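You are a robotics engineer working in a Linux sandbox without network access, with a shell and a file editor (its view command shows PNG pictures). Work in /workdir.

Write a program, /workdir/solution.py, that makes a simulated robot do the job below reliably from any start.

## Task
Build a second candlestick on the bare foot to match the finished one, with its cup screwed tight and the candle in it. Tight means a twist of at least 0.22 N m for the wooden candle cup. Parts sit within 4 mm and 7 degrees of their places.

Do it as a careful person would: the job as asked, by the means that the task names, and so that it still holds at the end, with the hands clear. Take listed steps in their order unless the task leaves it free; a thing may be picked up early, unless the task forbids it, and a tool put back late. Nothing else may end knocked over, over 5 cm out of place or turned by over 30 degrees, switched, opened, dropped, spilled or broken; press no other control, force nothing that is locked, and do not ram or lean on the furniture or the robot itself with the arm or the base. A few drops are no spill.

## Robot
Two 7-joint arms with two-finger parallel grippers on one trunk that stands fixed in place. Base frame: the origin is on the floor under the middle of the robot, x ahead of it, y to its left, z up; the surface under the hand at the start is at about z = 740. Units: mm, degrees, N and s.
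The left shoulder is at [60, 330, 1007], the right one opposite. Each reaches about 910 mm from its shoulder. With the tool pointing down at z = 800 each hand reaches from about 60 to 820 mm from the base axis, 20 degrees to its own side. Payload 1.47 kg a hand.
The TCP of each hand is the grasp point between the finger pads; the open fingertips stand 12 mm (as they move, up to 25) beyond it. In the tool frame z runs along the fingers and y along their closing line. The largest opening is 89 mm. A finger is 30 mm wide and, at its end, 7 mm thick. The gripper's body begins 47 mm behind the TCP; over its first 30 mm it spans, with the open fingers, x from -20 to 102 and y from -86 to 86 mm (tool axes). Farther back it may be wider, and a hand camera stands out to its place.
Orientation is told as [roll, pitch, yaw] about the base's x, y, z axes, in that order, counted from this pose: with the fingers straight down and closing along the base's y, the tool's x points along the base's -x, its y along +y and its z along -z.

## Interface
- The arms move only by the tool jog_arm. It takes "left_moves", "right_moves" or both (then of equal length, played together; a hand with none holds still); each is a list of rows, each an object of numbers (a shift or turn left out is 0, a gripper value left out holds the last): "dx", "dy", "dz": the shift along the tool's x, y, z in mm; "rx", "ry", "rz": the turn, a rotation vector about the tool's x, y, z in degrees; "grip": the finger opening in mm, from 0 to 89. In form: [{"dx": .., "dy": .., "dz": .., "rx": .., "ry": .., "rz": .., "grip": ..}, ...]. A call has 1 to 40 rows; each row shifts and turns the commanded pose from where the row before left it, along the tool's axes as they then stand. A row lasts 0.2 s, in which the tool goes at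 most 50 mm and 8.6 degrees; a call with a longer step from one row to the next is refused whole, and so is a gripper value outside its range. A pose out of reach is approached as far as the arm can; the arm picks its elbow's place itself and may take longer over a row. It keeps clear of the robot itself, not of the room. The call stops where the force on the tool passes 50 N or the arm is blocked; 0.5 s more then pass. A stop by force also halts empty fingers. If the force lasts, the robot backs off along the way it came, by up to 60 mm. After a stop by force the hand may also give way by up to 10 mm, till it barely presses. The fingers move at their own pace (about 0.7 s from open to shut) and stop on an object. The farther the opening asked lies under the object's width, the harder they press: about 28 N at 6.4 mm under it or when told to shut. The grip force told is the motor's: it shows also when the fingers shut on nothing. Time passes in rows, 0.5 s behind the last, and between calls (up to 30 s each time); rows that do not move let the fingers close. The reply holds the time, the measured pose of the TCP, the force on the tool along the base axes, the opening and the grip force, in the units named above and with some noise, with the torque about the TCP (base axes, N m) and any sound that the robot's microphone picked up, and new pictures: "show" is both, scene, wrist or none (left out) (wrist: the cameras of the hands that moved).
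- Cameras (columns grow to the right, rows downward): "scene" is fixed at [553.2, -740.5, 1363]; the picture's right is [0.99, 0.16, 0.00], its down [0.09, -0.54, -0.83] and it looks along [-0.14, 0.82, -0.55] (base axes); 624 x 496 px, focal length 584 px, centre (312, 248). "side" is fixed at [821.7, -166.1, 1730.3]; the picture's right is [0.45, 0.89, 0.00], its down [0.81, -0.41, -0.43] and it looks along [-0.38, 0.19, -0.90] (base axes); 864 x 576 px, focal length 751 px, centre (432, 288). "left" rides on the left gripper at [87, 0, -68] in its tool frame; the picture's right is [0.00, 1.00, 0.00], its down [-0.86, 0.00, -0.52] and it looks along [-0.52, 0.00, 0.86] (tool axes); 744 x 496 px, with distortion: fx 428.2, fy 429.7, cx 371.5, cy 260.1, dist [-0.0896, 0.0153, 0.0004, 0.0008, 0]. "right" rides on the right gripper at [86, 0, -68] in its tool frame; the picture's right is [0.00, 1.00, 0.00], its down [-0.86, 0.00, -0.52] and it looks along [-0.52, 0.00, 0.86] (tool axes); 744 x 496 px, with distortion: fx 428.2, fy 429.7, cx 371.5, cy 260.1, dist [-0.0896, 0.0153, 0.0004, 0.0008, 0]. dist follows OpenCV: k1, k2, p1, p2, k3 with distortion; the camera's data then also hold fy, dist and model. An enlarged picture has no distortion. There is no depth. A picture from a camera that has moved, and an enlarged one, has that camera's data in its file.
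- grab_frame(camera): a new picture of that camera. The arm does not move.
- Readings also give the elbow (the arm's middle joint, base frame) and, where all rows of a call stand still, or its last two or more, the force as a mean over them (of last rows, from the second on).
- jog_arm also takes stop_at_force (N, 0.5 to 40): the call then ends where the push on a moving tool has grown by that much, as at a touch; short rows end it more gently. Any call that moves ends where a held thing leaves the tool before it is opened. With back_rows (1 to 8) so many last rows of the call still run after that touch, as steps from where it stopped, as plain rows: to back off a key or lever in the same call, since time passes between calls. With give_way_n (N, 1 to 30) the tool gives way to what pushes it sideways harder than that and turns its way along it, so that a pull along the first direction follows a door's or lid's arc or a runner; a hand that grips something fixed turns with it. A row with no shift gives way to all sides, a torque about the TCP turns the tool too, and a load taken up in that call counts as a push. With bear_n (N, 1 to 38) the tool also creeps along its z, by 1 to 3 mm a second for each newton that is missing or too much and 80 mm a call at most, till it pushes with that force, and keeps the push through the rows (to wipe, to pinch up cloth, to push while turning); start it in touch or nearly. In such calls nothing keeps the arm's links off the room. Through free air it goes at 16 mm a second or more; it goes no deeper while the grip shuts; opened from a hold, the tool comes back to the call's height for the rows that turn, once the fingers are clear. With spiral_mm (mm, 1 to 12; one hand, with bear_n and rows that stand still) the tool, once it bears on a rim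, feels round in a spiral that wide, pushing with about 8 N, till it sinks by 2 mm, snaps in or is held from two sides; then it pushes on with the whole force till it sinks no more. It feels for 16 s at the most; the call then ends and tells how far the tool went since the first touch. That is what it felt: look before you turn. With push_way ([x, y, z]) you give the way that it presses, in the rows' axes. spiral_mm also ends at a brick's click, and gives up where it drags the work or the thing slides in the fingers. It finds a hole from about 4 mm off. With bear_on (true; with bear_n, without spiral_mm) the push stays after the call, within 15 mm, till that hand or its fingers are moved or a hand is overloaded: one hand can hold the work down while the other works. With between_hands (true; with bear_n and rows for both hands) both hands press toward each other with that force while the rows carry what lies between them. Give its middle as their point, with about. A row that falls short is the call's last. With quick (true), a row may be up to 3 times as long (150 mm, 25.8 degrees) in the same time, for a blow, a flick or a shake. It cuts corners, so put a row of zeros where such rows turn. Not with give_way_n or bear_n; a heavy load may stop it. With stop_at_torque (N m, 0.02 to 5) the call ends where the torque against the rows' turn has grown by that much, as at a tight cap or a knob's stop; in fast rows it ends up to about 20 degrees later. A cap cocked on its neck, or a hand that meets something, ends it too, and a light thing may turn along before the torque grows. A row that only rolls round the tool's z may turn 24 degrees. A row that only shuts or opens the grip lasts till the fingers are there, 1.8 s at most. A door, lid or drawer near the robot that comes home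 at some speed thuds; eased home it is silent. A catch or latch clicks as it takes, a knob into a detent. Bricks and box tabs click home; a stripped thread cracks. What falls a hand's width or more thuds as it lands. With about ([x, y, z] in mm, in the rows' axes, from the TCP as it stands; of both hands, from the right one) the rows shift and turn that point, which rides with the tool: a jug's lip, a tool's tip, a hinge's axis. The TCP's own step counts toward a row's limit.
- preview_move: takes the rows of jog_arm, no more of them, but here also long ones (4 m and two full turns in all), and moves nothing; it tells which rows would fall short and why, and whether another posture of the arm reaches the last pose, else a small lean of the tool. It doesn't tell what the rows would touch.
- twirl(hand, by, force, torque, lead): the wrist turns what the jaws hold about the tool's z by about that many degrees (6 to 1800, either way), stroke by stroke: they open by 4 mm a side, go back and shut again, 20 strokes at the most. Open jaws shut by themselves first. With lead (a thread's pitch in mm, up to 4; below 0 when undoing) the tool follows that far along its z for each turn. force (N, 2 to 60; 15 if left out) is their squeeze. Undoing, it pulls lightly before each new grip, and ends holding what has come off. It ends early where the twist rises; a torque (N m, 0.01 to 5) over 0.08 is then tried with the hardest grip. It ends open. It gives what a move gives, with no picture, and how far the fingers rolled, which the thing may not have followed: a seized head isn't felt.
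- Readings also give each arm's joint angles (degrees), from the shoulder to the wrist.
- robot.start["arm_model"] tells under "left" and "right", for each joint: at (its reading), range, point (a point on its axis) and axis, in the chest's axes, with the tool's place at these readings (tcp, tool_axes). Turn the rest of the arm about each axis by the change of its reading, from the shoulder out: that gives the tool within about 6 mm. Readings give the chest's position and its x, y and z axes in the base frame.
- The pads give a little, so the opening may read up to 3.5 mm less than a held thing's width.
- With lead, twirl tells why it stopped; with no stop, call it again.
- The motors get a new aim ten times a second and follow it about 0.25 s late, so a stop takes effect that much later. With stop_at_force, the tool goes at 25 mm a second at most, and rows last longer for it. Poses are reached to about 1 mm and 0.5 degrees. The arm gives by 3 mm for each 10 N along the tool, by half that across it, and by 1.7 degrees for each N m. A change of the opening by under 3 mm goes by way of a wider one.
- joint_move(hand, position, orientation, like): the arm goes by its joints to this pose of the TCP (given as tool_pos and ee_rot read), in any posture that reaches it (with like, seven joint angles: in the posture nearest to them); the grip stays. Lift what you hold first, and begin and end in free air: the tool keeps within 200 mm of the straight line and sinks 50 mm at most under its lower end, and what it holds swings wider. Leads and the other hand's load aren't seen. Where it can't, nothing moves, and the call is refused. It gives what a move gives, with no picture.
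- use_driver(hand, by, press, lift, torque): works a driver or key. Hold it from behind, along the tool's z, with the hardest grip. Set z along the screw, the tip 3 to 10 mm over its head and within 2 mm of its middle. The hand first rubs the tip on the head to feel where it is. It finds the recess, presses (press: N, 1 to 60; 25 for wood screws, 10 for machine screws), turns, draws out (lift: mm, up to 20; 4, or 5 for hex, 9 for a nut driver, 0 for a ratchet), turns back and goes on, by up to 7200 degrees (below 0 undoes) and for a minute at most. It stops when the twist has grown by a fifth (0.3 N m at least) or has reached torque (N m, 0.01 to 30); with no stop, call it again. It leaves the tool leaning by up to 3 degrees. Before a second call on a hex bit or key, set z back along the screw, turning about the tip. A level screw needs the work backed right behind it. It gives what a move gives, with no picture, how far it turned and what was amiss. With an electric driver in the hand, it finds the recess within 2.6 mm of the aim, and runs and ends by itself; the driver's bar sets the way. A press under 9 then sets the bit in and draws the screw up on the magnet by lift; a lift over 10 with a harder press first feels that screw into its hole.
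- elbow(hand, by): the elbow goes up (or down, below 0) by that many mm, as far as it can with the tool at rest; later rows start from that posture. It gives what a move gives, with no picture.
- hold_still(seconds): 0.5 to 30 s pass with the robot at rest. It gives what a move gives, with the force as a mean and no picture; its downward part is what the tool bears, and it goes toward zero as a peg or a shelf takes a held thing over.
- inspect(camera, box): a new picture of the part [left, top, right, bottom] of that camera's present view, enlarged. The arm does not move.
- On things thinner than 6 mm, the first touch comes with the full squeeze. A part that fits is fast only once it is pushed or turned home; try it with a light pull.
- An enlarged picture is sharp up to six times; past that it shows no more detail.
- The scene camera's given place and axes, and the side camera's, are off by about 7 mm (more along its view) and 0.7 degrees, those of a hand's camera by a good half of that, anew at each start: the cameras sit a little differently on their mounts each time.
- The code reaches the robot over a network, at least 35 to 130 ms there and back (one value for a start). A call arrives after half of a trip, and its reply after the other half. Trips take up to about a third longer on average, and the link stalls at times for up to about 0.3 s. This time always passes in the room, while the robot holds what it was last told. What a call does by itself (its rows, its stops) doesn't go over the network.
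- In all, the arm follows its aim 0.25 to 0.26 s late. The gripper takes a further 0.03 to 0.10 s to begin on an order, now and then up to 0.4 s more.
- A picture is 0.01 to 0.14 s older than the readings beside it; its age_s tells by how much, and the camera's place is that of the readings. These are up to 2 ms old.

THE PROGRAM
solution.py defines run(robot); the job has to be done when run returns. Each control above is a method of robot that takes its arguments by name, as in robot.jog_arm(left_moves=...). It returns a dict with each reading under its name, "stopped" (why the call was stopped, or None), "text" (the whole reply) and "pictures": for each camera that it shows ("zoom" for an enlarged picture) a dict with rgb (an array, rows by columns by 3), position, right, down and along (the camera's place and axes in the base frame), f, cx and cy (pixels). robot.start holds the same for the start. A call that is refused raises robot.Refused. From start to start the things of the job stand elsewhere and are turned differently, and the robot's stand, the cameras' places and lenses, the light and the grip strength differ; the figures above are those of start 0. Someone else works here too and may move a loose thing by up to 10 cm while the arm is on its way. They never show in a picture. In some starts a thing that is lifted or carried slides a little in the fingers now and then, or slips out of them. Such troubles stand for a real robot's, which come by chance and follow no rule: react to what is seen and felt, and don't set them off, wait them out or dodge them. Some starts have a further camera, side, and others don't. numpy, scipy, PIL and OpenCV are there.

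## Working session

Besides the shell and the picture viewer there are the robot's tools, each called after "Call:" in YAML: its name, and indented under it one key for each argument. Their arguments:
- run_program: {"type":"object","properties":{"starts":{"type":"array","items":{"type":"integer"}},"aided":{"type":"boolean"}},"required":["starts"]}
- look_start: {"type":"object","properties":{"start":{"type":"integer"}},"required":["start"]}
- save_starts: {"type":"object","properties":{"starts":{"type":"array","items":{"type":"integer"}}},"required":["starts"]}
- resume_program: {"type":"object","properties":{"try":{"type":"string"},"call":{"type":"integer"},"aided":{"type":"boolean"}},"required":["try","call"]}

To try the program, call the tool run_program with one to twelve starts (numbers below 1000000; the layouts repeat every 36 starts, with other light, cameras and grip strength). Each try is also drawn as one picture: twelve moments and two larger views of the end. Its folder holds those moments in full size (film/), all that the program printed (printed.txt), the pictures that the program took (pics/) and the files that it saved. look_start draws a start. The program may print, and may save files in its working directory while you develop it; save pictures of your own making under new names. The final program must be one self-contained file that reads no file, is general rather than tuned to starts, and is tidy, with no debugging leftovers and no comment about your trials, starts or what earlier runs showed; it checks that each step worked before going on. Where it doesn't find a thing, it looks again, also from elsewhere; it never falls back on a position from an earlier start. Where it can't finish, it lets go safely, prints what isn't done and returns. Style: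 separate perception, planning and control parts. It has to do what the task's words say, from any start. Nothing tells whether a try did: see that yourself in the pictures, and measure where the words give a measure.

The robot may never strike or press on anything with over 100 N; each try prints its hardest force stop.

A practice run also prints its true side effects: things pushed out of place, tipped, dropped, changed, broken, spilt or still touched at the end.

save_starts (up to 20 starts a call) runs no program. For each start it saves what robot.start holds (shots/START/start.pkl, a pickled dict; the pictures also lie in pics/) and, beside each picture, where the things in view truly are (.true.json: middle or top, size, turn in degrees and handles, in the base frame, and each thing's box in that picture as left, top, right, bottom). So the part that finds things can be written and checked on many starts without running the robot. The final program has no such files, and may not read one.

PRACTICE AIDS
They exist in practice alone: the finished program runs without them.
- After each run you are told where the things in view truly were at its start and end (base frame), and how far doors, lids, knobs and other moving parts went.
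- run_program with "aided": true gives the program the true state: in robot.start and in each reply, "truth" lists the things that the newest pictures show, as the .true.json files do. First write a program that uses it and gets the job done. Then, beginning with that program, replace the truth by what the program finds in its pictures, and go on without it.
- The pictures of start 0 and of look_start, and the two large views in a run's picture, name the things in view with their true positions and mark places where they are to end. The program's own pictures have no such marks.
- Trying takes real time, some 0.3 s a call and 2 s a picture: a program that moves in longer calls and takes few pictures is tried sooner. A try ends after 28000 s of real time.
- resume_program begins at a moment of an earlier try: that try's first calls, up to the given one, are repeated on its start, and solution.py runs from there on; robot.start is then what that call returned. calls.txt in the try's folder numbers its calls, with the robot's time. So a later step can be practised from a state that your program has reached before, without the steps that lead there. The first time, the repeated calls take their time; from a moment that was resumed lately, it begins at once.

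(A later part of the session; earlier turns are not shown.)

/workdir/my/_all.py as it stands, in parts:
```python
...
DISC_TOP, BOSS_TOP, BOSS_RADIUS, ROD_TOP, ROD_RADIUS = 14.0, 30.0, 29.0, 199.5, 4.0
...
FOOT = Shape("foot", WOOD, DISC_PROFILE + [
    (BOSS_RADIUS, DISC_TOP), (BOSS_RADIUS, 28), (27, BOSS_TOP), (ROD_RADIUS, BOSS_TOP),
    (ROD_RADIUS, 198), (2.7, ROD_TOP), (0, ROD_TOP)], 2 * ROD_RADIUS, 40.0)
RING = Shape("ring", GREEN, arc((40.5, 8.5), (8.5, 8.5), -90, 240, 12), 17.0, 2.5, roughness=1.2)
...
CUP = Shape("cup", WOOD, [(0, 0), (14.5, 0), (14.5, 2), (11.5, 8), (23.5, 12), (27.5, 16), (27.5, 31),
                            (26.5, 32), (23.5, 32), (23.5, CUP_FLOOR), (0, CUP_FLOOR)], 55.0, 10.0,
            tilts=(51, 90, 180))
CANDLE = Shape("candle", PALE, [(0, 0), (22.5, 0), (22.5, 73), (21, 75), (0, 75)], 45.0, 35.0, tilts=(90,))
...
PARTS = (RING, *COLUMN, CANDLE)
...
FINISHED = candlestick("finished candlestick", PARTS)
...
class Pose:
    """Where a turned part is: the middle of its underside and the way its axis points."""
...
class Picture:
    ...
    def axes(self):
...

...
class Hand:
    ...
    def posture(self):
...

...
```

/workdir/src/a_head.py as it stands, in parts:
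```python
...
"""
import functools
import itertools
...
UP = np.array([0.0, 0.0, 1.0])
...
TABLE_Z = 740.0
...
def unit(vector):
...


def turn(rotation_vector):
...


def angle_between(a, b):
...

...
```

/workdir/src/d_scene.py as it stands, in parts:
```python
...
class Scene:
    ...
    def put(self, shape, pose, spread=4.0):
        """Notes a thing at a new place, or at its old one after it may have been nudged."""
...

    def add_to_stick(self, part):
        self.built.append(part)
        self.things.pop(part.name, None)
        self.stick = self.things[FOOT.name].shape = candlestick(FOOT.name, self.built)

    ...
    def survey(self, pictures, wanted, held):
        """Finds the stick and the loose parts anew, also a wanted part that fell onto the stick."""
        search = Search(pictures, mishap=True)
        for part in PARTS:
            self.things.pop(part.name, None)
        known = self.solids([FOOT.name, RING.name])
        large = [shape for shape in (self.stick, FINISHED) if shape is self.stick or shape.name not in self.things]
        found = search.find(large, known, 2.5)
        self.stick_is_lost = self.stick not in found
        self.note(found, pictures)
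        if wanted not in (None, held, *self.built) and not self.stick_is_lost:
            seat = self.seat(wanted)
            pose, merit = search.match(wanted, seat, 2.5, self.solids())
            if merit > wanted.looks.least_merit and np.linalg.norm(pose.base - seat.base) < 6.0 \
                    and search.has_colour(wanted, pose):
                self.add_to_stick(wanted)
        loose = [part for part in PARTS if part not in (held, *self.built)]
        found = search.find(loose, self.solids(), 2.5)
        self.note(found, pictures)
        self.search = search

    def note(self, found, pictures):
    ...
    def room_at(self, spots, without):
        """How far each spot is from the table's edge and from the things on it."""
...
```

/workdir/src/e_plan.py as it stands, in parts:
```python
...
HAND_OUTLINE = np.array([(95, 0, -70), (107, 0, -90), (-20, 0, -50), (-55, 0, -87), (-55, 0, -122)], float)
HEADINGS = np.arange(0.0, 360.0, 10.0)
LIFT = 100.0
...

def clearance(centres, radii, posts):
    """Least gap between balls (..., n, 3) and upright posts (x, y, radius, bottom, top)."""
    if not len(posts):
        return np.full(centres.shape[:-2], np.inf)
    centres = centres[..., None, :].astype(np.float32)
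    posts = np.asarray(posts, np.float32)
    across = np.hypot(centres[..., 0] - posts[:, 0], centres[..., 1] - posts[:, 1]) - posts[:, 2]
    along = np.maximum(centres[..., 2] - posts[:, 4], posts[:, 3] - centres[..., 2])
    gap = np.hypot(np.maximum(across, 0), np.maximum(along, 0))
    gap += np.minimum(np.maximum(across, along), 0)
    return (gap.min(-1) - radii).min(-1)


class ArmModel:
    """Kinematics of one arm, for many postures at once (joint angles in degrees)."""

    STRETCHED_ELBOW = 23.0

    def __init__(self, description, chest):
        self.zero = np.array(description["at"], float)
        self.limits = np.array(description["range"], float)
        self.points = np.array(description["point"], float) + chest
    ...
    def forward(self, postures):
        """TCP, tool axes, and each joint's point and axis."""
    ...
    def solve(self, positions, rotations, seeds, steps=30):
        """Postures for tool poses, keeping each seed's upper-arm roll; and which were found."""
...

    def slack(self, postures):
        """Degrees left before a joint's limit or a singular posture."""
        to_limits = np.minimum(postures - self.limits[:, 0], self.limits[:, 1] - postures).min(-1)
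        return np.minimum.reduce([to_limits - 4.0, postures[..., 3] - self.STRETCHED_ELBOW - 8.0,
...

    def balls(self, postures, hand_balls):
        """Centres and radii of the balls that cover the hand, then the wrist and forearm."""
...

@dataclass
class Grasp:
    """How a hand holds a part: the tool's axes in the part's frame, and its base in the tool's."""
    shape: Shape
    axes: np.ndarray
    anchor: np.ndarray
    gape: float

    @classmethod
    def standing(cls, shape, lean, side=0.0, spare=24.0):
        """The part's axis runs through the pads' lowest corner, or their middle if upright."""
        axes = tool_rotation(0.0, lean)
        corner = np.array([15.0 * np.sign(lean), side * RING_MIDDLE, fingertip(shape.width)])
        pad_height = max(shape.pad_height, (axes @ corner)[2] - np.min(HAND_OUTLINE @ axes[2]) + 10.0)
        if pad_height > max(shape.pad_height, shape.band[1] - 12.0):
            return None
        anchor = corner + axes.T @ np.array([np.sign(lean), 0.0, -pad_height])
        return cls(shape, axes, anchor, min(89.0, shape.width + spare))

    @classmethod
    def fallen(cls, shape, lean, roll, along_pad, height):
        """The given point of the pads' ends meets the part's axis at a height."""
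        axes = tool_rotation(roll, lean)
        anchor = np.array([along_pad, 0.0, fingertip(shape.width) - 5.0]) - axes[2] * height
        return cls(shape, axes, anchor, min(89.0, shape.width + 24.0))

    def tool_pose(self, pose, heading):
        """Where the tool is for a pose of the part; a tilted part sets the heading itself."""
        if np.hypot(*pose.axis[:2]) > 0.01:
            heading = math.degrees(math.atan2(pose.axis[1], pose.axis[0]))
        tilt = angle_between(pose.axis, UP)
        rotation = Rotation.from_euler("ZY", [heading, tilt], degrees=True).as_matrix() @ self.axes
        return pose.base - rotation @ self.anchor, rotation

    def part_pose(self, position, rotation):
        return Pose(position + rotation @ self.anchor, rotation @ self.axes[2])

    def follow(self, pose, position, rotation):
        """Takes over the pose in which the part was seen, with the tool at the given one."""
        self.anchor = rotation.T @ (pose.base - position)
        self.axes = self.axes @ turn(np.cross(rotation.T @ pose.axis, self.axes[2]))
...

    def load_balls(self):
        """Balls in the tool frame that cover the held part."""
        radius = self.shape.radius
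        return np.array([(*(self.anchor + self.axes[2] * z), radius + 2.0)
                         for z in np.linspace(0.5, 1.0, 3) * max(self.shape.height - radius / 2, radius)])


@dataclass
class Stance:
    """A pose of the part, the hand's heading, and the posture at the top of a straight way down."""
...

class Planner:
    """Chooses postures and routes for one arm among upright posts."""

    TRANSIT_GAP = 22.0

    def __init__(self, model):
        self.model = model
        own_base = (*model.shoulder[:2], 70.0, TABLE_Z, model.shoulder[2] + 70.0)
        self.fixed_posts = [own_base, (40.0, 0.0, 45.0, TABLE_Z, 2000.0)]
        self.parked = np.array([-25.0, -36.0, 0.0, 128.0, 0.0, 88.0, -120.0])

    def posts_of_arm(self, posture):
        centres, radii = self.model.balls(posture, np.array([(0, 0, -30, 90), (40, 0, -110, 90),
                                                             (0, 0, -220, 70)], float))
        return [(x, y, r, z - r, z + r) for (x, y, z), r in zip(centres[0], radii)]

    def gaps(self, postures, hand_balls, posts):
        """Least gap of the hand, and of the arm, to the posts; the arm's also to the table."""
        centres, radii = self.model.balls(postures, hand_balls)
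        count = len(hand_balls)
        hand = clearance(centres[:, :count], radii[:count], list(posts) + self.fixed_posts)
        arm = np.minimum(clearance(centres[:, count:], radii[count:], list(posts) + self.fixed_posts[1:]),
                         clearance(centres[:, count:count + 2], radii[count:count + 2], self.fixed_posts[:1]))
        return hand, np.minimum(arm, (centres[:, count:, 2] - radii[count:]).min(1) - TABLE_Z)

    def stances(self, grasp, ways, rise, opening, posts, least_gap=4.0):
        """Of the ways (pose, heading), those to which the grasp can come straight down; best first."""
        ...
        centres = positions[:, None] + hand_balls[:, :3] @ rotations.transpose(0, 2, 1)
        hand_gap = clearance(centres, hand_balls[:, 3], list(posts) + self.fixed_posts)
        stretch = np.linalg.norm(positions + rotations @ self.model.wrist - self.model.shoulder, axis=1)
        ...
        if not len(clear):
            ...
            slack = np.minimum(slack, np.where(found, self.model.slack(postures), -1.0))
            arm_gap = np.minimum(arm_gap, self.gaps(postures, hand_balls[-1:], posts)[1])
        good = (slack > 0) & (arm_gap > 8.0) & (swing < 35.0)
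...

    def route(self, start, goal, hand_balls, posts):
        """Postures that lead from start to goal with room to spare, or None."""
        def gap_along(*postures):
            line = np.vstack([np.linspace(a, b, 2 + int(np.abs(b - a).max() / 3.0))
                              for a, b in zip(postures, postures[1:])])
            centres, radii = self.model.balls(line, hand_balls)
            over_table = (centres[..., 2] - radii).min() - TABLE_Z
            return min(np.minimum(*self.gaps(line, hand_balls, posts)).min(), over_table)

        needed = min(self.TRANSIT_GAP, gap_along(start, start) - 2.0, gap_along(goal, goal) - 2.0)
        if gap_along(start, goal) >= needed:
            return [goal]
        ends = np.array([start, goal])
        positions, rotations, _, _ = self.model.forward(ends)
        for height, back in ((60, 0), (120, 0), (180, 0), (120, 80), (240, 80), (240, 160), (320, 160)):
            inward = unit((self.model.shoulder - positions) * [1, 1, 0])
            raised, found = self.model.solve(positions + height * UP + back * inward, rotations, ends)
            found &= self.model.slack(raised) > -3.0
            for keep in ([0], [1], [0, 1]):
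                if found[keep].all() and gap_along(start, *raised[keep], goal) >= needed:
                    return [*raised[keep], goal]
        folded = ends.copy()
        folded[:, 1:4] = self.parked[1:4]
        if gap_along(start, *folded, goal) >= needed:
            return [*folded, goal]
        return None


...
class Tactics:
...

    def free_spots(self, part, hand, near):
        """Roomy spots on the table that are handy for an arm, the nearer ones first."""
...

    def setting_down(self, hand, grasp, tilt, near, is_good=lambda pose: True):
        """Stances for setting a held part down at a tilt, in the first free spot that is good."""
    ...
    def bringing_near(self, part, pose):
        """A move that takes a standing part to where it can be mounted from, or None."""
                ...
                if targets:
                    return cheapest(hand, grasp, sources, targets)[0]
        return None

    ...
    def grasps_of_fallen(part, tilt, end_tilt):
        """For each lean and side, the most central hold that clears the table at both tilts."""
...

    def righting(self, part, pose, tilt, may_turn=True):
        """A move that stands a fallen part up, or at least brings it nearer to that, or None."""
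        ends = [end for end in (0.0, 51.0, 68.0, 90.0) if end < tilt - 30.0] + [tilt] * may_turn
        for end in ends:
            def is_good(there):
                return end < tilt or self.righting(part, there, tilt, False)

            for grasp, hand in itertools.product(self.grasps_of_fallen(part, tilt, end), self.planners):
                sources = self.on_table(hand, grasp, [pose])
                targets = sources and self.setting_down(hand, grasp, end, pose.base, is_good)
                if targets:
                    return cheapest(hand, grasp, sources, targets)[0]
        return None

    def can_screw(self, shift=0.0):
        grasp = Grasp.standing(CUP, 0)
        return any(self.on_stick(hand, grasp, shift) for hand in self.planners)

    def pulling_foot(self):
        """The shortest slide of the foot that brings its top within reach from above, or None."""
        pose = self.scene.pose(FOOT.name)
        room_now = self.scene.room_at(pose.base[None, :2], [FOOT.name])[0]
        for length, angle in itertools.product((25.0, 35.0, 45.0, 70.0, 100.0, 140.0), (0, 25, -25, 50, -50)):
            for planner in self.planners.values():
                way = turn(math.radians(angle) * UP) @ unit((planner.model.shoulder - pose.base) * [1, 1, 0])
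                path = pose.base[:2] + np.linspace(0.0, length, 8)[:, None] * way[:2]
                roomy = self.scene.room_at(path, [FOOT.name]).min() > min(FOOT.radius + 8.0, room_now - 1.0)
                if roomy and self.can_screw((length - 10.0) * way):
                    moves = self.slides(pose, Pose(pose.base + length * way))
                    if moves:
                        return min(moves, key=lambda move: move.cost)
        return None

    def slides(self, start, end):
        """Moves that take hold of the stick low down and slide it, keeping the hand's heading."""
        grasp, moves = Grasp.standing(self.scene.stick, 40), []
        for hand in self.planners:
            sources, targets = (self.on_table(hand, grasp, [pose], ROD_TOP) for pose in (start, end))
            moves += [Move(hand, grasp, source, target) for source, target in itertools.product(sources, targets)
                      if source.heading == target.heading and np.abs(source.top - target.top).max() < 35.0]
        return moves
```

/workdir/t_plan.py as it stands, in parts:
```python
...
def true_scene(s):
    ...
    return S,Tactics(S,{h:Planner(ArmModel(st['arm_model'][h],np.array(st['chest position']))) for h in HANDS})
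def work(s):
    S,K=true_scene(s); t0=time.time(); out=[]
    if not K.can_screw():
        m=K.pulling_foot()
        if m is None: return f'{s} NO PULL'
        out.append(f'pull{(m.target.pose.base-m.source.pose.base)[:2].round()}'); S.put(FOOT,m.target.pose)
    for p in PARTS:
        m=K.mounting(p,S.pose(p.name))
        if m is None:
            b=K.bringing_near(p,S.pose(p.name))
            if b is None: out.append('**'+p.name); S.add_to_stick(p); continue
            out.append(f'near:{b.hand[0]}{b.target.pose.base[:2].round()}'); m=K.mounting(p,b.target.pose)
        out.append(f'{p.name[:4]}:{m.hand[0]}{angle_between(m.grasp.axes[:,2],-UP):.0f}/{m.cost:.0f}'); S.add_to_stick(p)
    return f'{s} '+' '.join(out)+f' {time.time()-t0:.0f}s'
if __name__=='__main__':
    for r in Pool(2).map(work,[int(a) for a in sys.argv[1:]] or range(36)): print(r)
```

View /workdir/my/m.png

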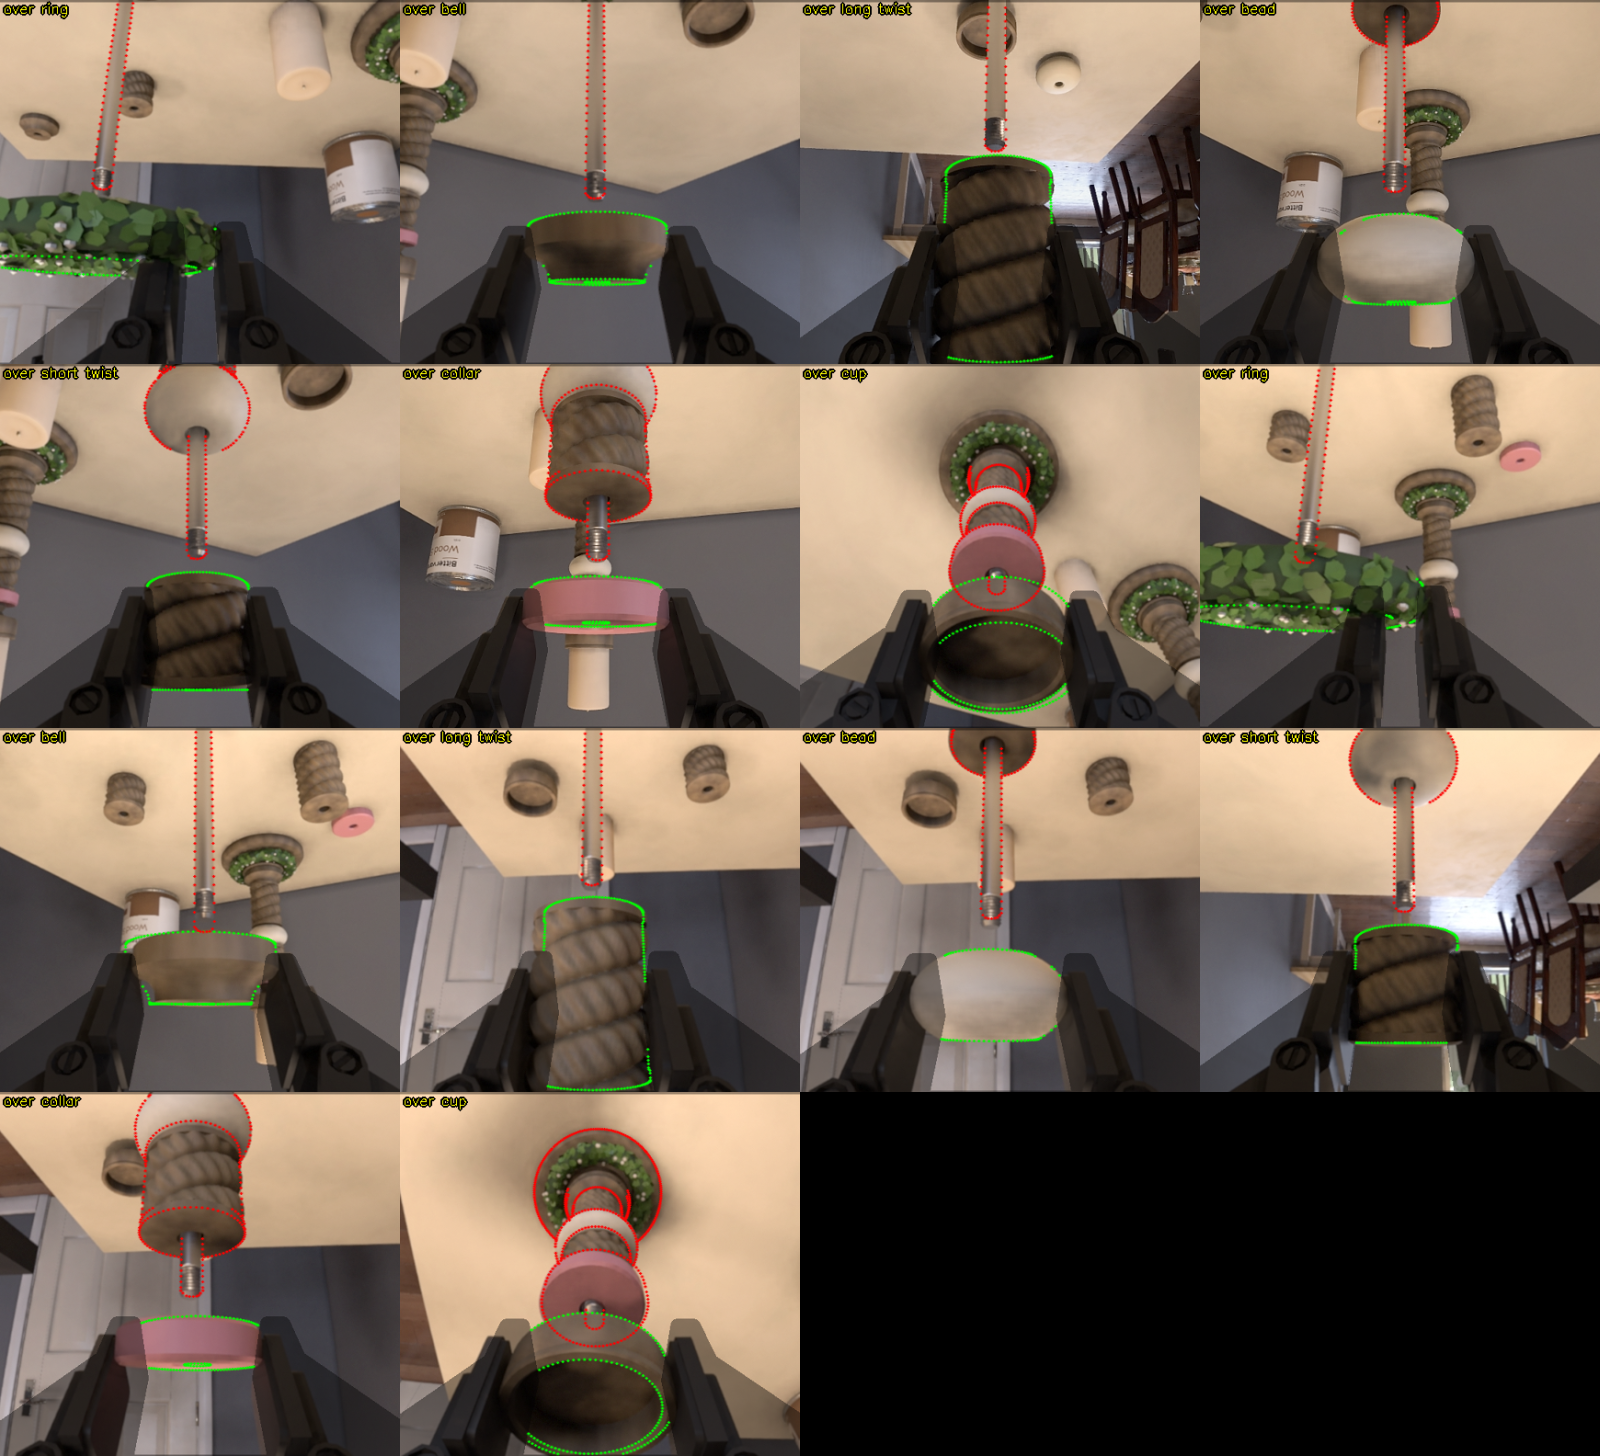

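```bash
cd /workdir && python - <<'EOF'
def sub(p,a,b,n=1):
    s=open(p).read(); assert s.count(a)>=1,(p,a); open(p,'w').write(s.replace(a,b) if n==0 else s.replace(a,b,n))
def between(p,a,b,new):
    s=open(p).read(); i=s.index(a); j=s.index(b,i) if b else len(s); open(p,'w').write(s[:i]+new+s[j:])
open('ed.py','w').write('''def sub(p,a,b,n=1):
    p='/workdir/src/'+p+'.py'; s=open(p).read(); assert s.count(a)>=1,(p,a); open(p,'w').write(s.replace(a,b) if n==0 else s.replace(a,b,n))
def between(p,a,b,new):
    p='/workdir/src/'+p+'.py'; s=open(p).read(); i=s.index(a); j=s.index(b,i) if b else len(s); open(p,'w').write(s[:i]+new+s[j:])
''')
P='src/e_plan.py'
sub('src/a_head.py','import functools','import contextlib\nimport functools')
between(P,'def clearance','class ArmModel','''def clearance(centres, radii, posts):
    """Least gap of the balls (..., n, 3) to each upright post (x, y, radius, bottom, top)."""
    centres = centres[..., None, :].astype(np.float32)
    posts = np.asarray(posts, np.float32)
    across = np.hypot(centres[..., 0] - posts[:, 0], centres[..., 1] - posts[:, 1]) - posts[:, 2]
    along = np.maximum(centres[..., 2] - posts[:, 4], posts[:, 3] - centres[..., 2])
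    gap = np.hypot(np.maximum(across, 0), np.maximum(along, 0)) + np.minimum(np.maximum(across, along), 0)
    return (gap - radii[:, None]).min(-2)


''')
sub(P,'''    def slack(self, postures):''','''    def roll_left(self, posture):
        """How far the tool can still roll on about its z, and how far back."""
        roll = posture[6] * np.sign(self.axes[6] @ self.tool_axes[:, 2])
        reach = np.abs(self.limits[6]).min() - 13.0
        return reach - roll, reach + roll

    def slack(self, postures):''')
between(P,'    def load_balls','@dataclass\nclass Stance','''    def load_balls(self):
        """Small balls in the tool frame, all round the held part."""
        angles = np.arange(8) * math.pi / 4.0
        circle = self.shape.radius * np.c_[np.cos(angles), np.sin(angles), 0.0 * angles]
        points = np.vstack([circle + z * UP for z in np.linspace(0.0, self.shape.height, 3)] + [np.zeros(3)])
        return np.c_[self.anchor + points @ self.axes, np.full(len(points), 4.0)]


''')
between(P,'class Planner','    def stances','''class Planner:
    """Chooses postures and routes for one arm among upright posts."""

    TRANSIT_GAP = 22.0
    PARKED = np.array([-25.0, -36.0, 0.0, 128.0, 0.0, 88.0, -120.0])
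    MAST = (40.0, 0.0, 45.0, TABLE_Z, 2000.0)
    TABLE = (0.0, 0.0, 5000.0, 0.0, TABLE_Z)

    def __init__(self, model):
        self.model = model
        self.own_base = (*model.shoulder[:2], 70.0, TABLE_Z, model.shoulder[2] + 70.0)

    def posts_of_arm(self, posture):
        centres, radii = self.model.balls(posture, np.array([(0, 0, -30, 90), (40, 0, -110, 90),
                                                             (0, 0, -220, 70)], float))
        return [(x, y, r, z - r, z + r) for (x, y, z), r in zip(centres[0], radii)]

    def gaps(self, postures, hand_balls, posts):
        """For each posture, the gaps of hand and arm to each post, the table and the robot."""
        centres, radii = self.model.balls(postures, hand_balls)
        to_wrist = len(hand_balls) + 2
        return np.hstack([clearance(centres, radii, [*posts, self.MAST, self.TABLE]),
                          clearance(centres[:, :to_wrist], radii[:to_wrist], [self.own_base])])

''')
sub(P,"hand_gap = clearance(centres, hand_balls[:, 3], list(posts) + self.fixed_posts)","hand_gap = clearance(centres, hand_balls[:, 3], [*posts, self.MAST, self.own_base]).min(1)")
sub(P,"self.gaps(postures, hand_balls[-1:], posts)[1])","self.gaps(postures, hand_balls[:0], posts).min(1))")
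between(P,'    def route','@dataclass\nclass Move','''    def route(self, start, goal, hand_balls, posts):
        """Postures that lead from start to goal with room to spare, or None."""
        ends = np.array([start, goal])
        needed = np.minimum(self.gaps(ends, hand_balls, posts).min(0) - 2.0, self.TRANSIT_GAP)
        for stops in self.detours(ends):
            route = [start, *stops, goal]
            line = np.vstack([np.linspace(a, b, 2 + int(np.abs(b - a).max() / 3.0))
                              for a, b in zip(route, route[1:])])
            if (self.gaps(line, hand_balls, posts) >= needed).all():
                return route[1:]
        return None

    def detours(self, ends):
        """Ever longer ways between two postures, as the postures to pass through."""
        yield []
        positions, rotations, _, _ = self.model.forward(ends)
        inward = unit((self.model.shoulder - positions) * [1, 1, 0])
        for height, back in ((60, 0), (120, 0), (180, 0), (120, 80), (240, 80), (240, 160), (320, 160)):
            raised, found = self.model.solve(positions + height * UP + back * inward, rotations, ends)
            found &= self.model.slack(raised) > -3.0
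            yield from (raised[keep] for keep in ([0], [1], [0, 1]) if found[keep].all())
        folded = ends.copy()
        folded[:, 1:4] = self.PARKED[1:4]
        yield folded


''')
between(P,'@dataclass\nclass Move','    def free_spots','''@dataclass
class Move:
    """Which hand takes a thing, how, and where it takes it."""
    hand: str
    grasp: Grasp
    source: Stance
    target: Stance

    @property
    def cost(self):
        return self.source.cost + self.target.cost + 0.02 * np.abs(self.source.top - self.target.top).max()

    @property
    def ends_on_stick(self):
        return self.target.pose.base[2] > TABLE_Z + 1.0 and self.target.pose.axis[2] > 0.99


def cheapest(moves):
    return min(moves, key=lambda move: move.cost, default=None)


def pairings(hand, grasp, sources, targets):
    return [Move(hand, grasp, *pair) for pair in itertools.product(sources[:10], targets[:10])]


class Tactics:
    """Chooses the next move from what the scene holds."""

    def __init__(self, scene, planners):
        self.scene, self.planners = scene, planners

    def next_move(self, part):
        """The next move towards getting a part onto the stick, or None."""
        if part is not CANDLE and not self.can_screw(0.0 if self.scene.built else 6.0):
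            return self.sliding_stick(lambda: self.can_screw(10.0))
        return self.fetching(part) or self.sliding_stick(
            lambda: (part is CANDLE or self.can_screw(6.0)) and self.fetching(part))

    def fetching(self, part):
        pose, thing = self.scene.pose(part.name), self.scene.things[part.name]
        if not thing.tilt:
            return self.mounting(part, pose) or self.bringing_near(part, pose)
        return self.righting(part, pose, thing.tilt)

    def posts(self, hand, without=()):
        other = next(planner for name, planner in self.planners.items() if name != hand)
        return self.scene.posts(without) + other.posts_of_arm(other.PARKED)

    def on_table(self, hand, grasp, poses, rise=LIFT):
        """Stances for taking a part from, or setting it at, any of the poses."""
        ways = [(pose, heading) for pose in poses
                for heading in (HEADINGS if abs(pose.axis[2]) > 0.99 else [0.0])]
        return self.planners[hand].stances(grasp, ways, rise, grasp.gape, self.posts(hand, [grasp.shape.name]))

    def on_stick(self, hand, grasp):
        """Stances for lowering a part to its seat."""
        part, planner = grasp.shape, self.planners[hand]
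        seat = Pose(self.scene.seat(part).base + UP * (BOSS_TOP - DISC_TOP) * (part is RING))
        posts = self.posts(hand, [part.name, FOOT.name])
        if part not in (CUP, CANDLE):
            posts.append((*seat.base[:2], ROD_RADIUS, TABLE_Z, TABLE_Z + ROD_TOP))
        rise = max(TABLE_Z + ROD_TOP + 35.0 - seat.base[2], 50.0)
        stances = planner.stances(grasp, [(seat, heading) for heading in HEADINGS], rise,
                                  part.width + 10.0, posts, 3.0)
        return [stance for stance in stances if part is not CUP or planner.model.roll_left(stance.top)[0] > 150.0]

    @staticmethod
    def grasps(shape, leans, spare=24.0):
        sides = (-1.0, 1.0) if shape is RING else (0.0,)
        return filter(None, (Grasp.standing(shape, lean, side, spare) for lean in leans for side in sides))

    def mounting(self, part, pose):
        """The best move that takes a standing part straight to its seat, or None."""
        usual, others = ((0,), (0,)) if part is CUP else ((40,), (40, 45, 50, 55))
        for leans, spare in ((usual, 24.0), (others, 13.0)):
            moves = []
            for hand, grasp in itertools.product(self.planners, self.grasps(part, leans, spare)):
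                sources = self.on_table(hand, grasp, [pose])
                moves += pairings(hand, grasp, sources, sources and self.on_stick(hand, grasp))
            if moves:
                return cheapest(moves)
        return None

''')
sub(P,"return cheapest(hand, grasp, sources, targets)[0]","return cheapest(pairings(hand, grasp, sources, targets))",0)
between(P,'    def righting',None,'''    def righting(self, part, pose, tilt, may_turn=True):
        """A move that stands a fallen part up, or at least brings it nearer to that, or None."""
        poses = [pose] if 180 in part.tilts else [pose, Pose(pose.base + part.height * pose.axis, -pose.axis)]
        ends = [end for end in (0.0, 51.0, 68.0, 90.0) if end < tilt - 30.0] + [tilt] * may_turn
        for end in ends:
            def is_good(there):
                return end < tilt or self.righting(part, there, tilt, False)

            for grasp, hand in itertools.product(self.grasps_of_fallen(part, tilt, end), self.planners):
                sources = self.on_table(hand, grasp, poses)
                targets = sources and self.setting_down(hand, grasp, end, pose.base, is_good)
                if targets:
                    return cheapest(pairings(hand, grasp, sources, targets))
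        return None

    def screwing(self, hand):
        """Stances for turning the cup from above."""
        apart = np.linalg.norm(self.scene.pose(FOOT.name).base - self.scene.pose(FINISHED.name).base)
        has_room = apart > HAND_OUTLINE[:, 0].max() + CUP.radius + 10.0
        return self.on_stick(hand, Grasp.standing(CUP, 0)) if has_room else []

    def can_screw(self, margin):
        """Whether a hand could turn the cup even if the foot stood farther off by the margin."""
        for hand, planner in self.planners.items():
            outward = unit((self.scene.pose(FOOT.name).base - planner.model.shoulder) * [1, 1, 0])
            with self.scene.supposing(FOOT.name, margin * outward):
                if self.screwing(hand):
                    return True
        return False

    def sliding_stick(self, is_good):
        """The shortest slide of the stick over the table after which things are good, or None."""
        base = self.scene.pose(FOOT.name).base
        room_now = self.scene.room_at(base[None, :2], [FOOT.name])[0]
        for length, angle in itertools.product((25.0, 35.0, 45.0, 70.0, 100.0, 140.0), range(90, 450, 30)):
            shift = turn(math.radians(angle) * UP)[:, 0] * length
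            path = np.linspace(base, base + shift, 8)[:, :2]
            if self.scene.room_at(path, [FOOT.name]).min() < min(FOOT.radius + 8.0, room_now - 1.0):
                continue
            with self.scene.supposing(FOOT.name, shift):
                helps = is_good()
            move = helps and cheapest(self.slides(shift))
            if move:
                return move
        return None

    def slides(self, shift):
        """Moves that take hold of the stick low down and slide it, keeping the hand's heading."""
        def stances(hand, grasp):
            ways = [(self.scene.pose(FOOT.name), heading) for heading in HEADINGS]
            return self.planners[hand].stances(grasp, ways, ROD_TOP, grasp.gape, self.posts(hand), 2.0)

        for hand, grasp in itertools.product(self.planners, self.grasps(self.scene.stick, (40, 55))):
            sources = stances(hand, grasp)
            with self.scene.supposing(FOOT.name, shift):
                targets = stances(hand, grasp)
            yield from (Move(hand, grasp, source, target) for source, target in itertools.product(sources, targets)
                        if source.heading == target.heading and np.abs(source.top - target.top).max() < 35.0)
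''')
D='src/d_scene.py'
sub(D,'''    def add_to_stick(''','''    @contextlib.contextmanager
    def supposing(self, name, shift):
        """Lets a thing stand shifted for the time being."""
        known = self.adjustment.values.copy()
        self.adjustment.values[self.things[name].place] += shift[:2]
        yield
        self.adjustment.values = known

    def add_to_stick(''')
sub(D,'        self.search = search\n','')
sub('t_plan.py','xxxx','xxxx') if False else None
s=open('t_plan.py').read(); i=s.index('def work'); j=s.index("if __name__")
open('t_plan.py','w').write(s[:i]+'''def work(s):
    S,K=true_scene(s); t0=time.time(); out=[]
    if FINISHED.name not in S.things: S.put(FINISHED,Pose(np.array([1100.,0,740])))
    for p in PARTS:
        for i in range(4):
            m=K.next_move(p)
            if m is None: out.append('**'+p.name); break
            if m.ends_on_stick: out.append(f'{p.name[:2]}:{m.hand[0]}{angle_between(m.grasp.axes[:,2],-UP):.0f}/{m.cost:.0f}'); break
            out.append(f'[{m.grasp.shape.name} {m.hand[0]}{angle_between(m.grasp.axes[:,2],-UP):.0f}{(m.target.pose.base-m.source.pose.base)[:2].round()}]'); S.put(m.grasp.shape,m.target.pose)
        S.add_to_stick(p)
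    return f'{s} '+' '.join(out)+f' {time.time()-t0:.0f}s'
'''+s[j:])
EOF
time OMP_NUM_THREADS=1 python t_plan.py 0 2 4 12 17 22 24 29 31 32 33 35 21 8
```

```text
0 ri:l40/6 be:l40/2 lo:r40/2 be:r40/1 sh:l40/1 co:r40/1 cu:l0/2 ca:r40/1 8s
2 ri:l40/6 be:l40/2 lo:l40/1 be:l40/1 sh:l40/5 co:l40/1 [cup l40[-138.  257.]] cu:l0/3 ca:r40/1 6s
4 [foot r40[-18.  30.]] ri:l40/5 be:r40/4 lo:r40/1 be:l40/2 sh:r40/1 co:r40/1 cu:l0/5 ca:l40/1 11s
12 [foot r40[-35.   0.]] ri:l40/5 be:l40/2 lo:r40/1 be:l40/1 sh:l40/2 co:l40/1 cu:r0/4 ca:r40/1 10s
17 ri:l40/8 be:l40/2 lo:l40/1 be:l40/1 sh:r40/1 co:l40/1 [cup l40[-152.  231.]] cu:l0/3 ca:r40/1 8s
22 [foot r55[-39.  22.]] ri:l40/6 be:r40/2 lo:l40/2 be:l40/1 sh:l40/1 co:r40/1 cu:l0/4 ca:l40/1 11s
24 ri:l40/5 be:l40/2 lo:r40/1 be:l40/1 sh:l40/1 co:r40/1 [cup l40[-191.  163.]] cu:l0/3 ca:r40/1 8s
29 [foot l55[-35.  61.]] ri:l40/6 be:l40/2 lo:l40/2 be:l40/1 sh:l40/1 co:l40/1 [cup l40[-192.  164.]] cu:l0/5 ca:l40/2 13s
31 ri:l40/5 be:r40/2 lo:r40/2 be:r40/1 [foot r55[-12.  22.]] sh:r55/8 co:r40/1 cu:r0/4 ca:r40/1 13s
32 ri:l40/6 be:r40/5 lo:l40/2 be:l40/2 sh:l40/2 co:r40/1 [cup l40[-82. 368.]] cu:l0/5 ca:l40/1 10s
33 [foot l40[-22. -13.]] ri:r40/5 be:r40/2 lo:r40/1 be:r40/2 sh:l40/1 co:l40/1 cu:r0/5 ca:r40/1 11s
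35 [foot r40[-25.   0.]] ri:r40/5 be:r40/2 lo:l40/2 be:l40/1 sh:l40/1 co:r40/1 cu:r0/4 ca:r40/1 11s
21 [foot r55[-22.  12.]] ri:r40/5 be:l40/2 lo:r40/2 be:r40/1 sh:r40/1 co:r40/1 cu:r0/4 ca:l40/1 11s
8 ri:r40/5 be:r40/2 lo:l40/1 be:r40/2 sh:l40/2 co:r40/1 cu:r0/6 ca:r40/1 8s
real	1m15.068s
user	2m16.463s
sys	0m0.277s
```

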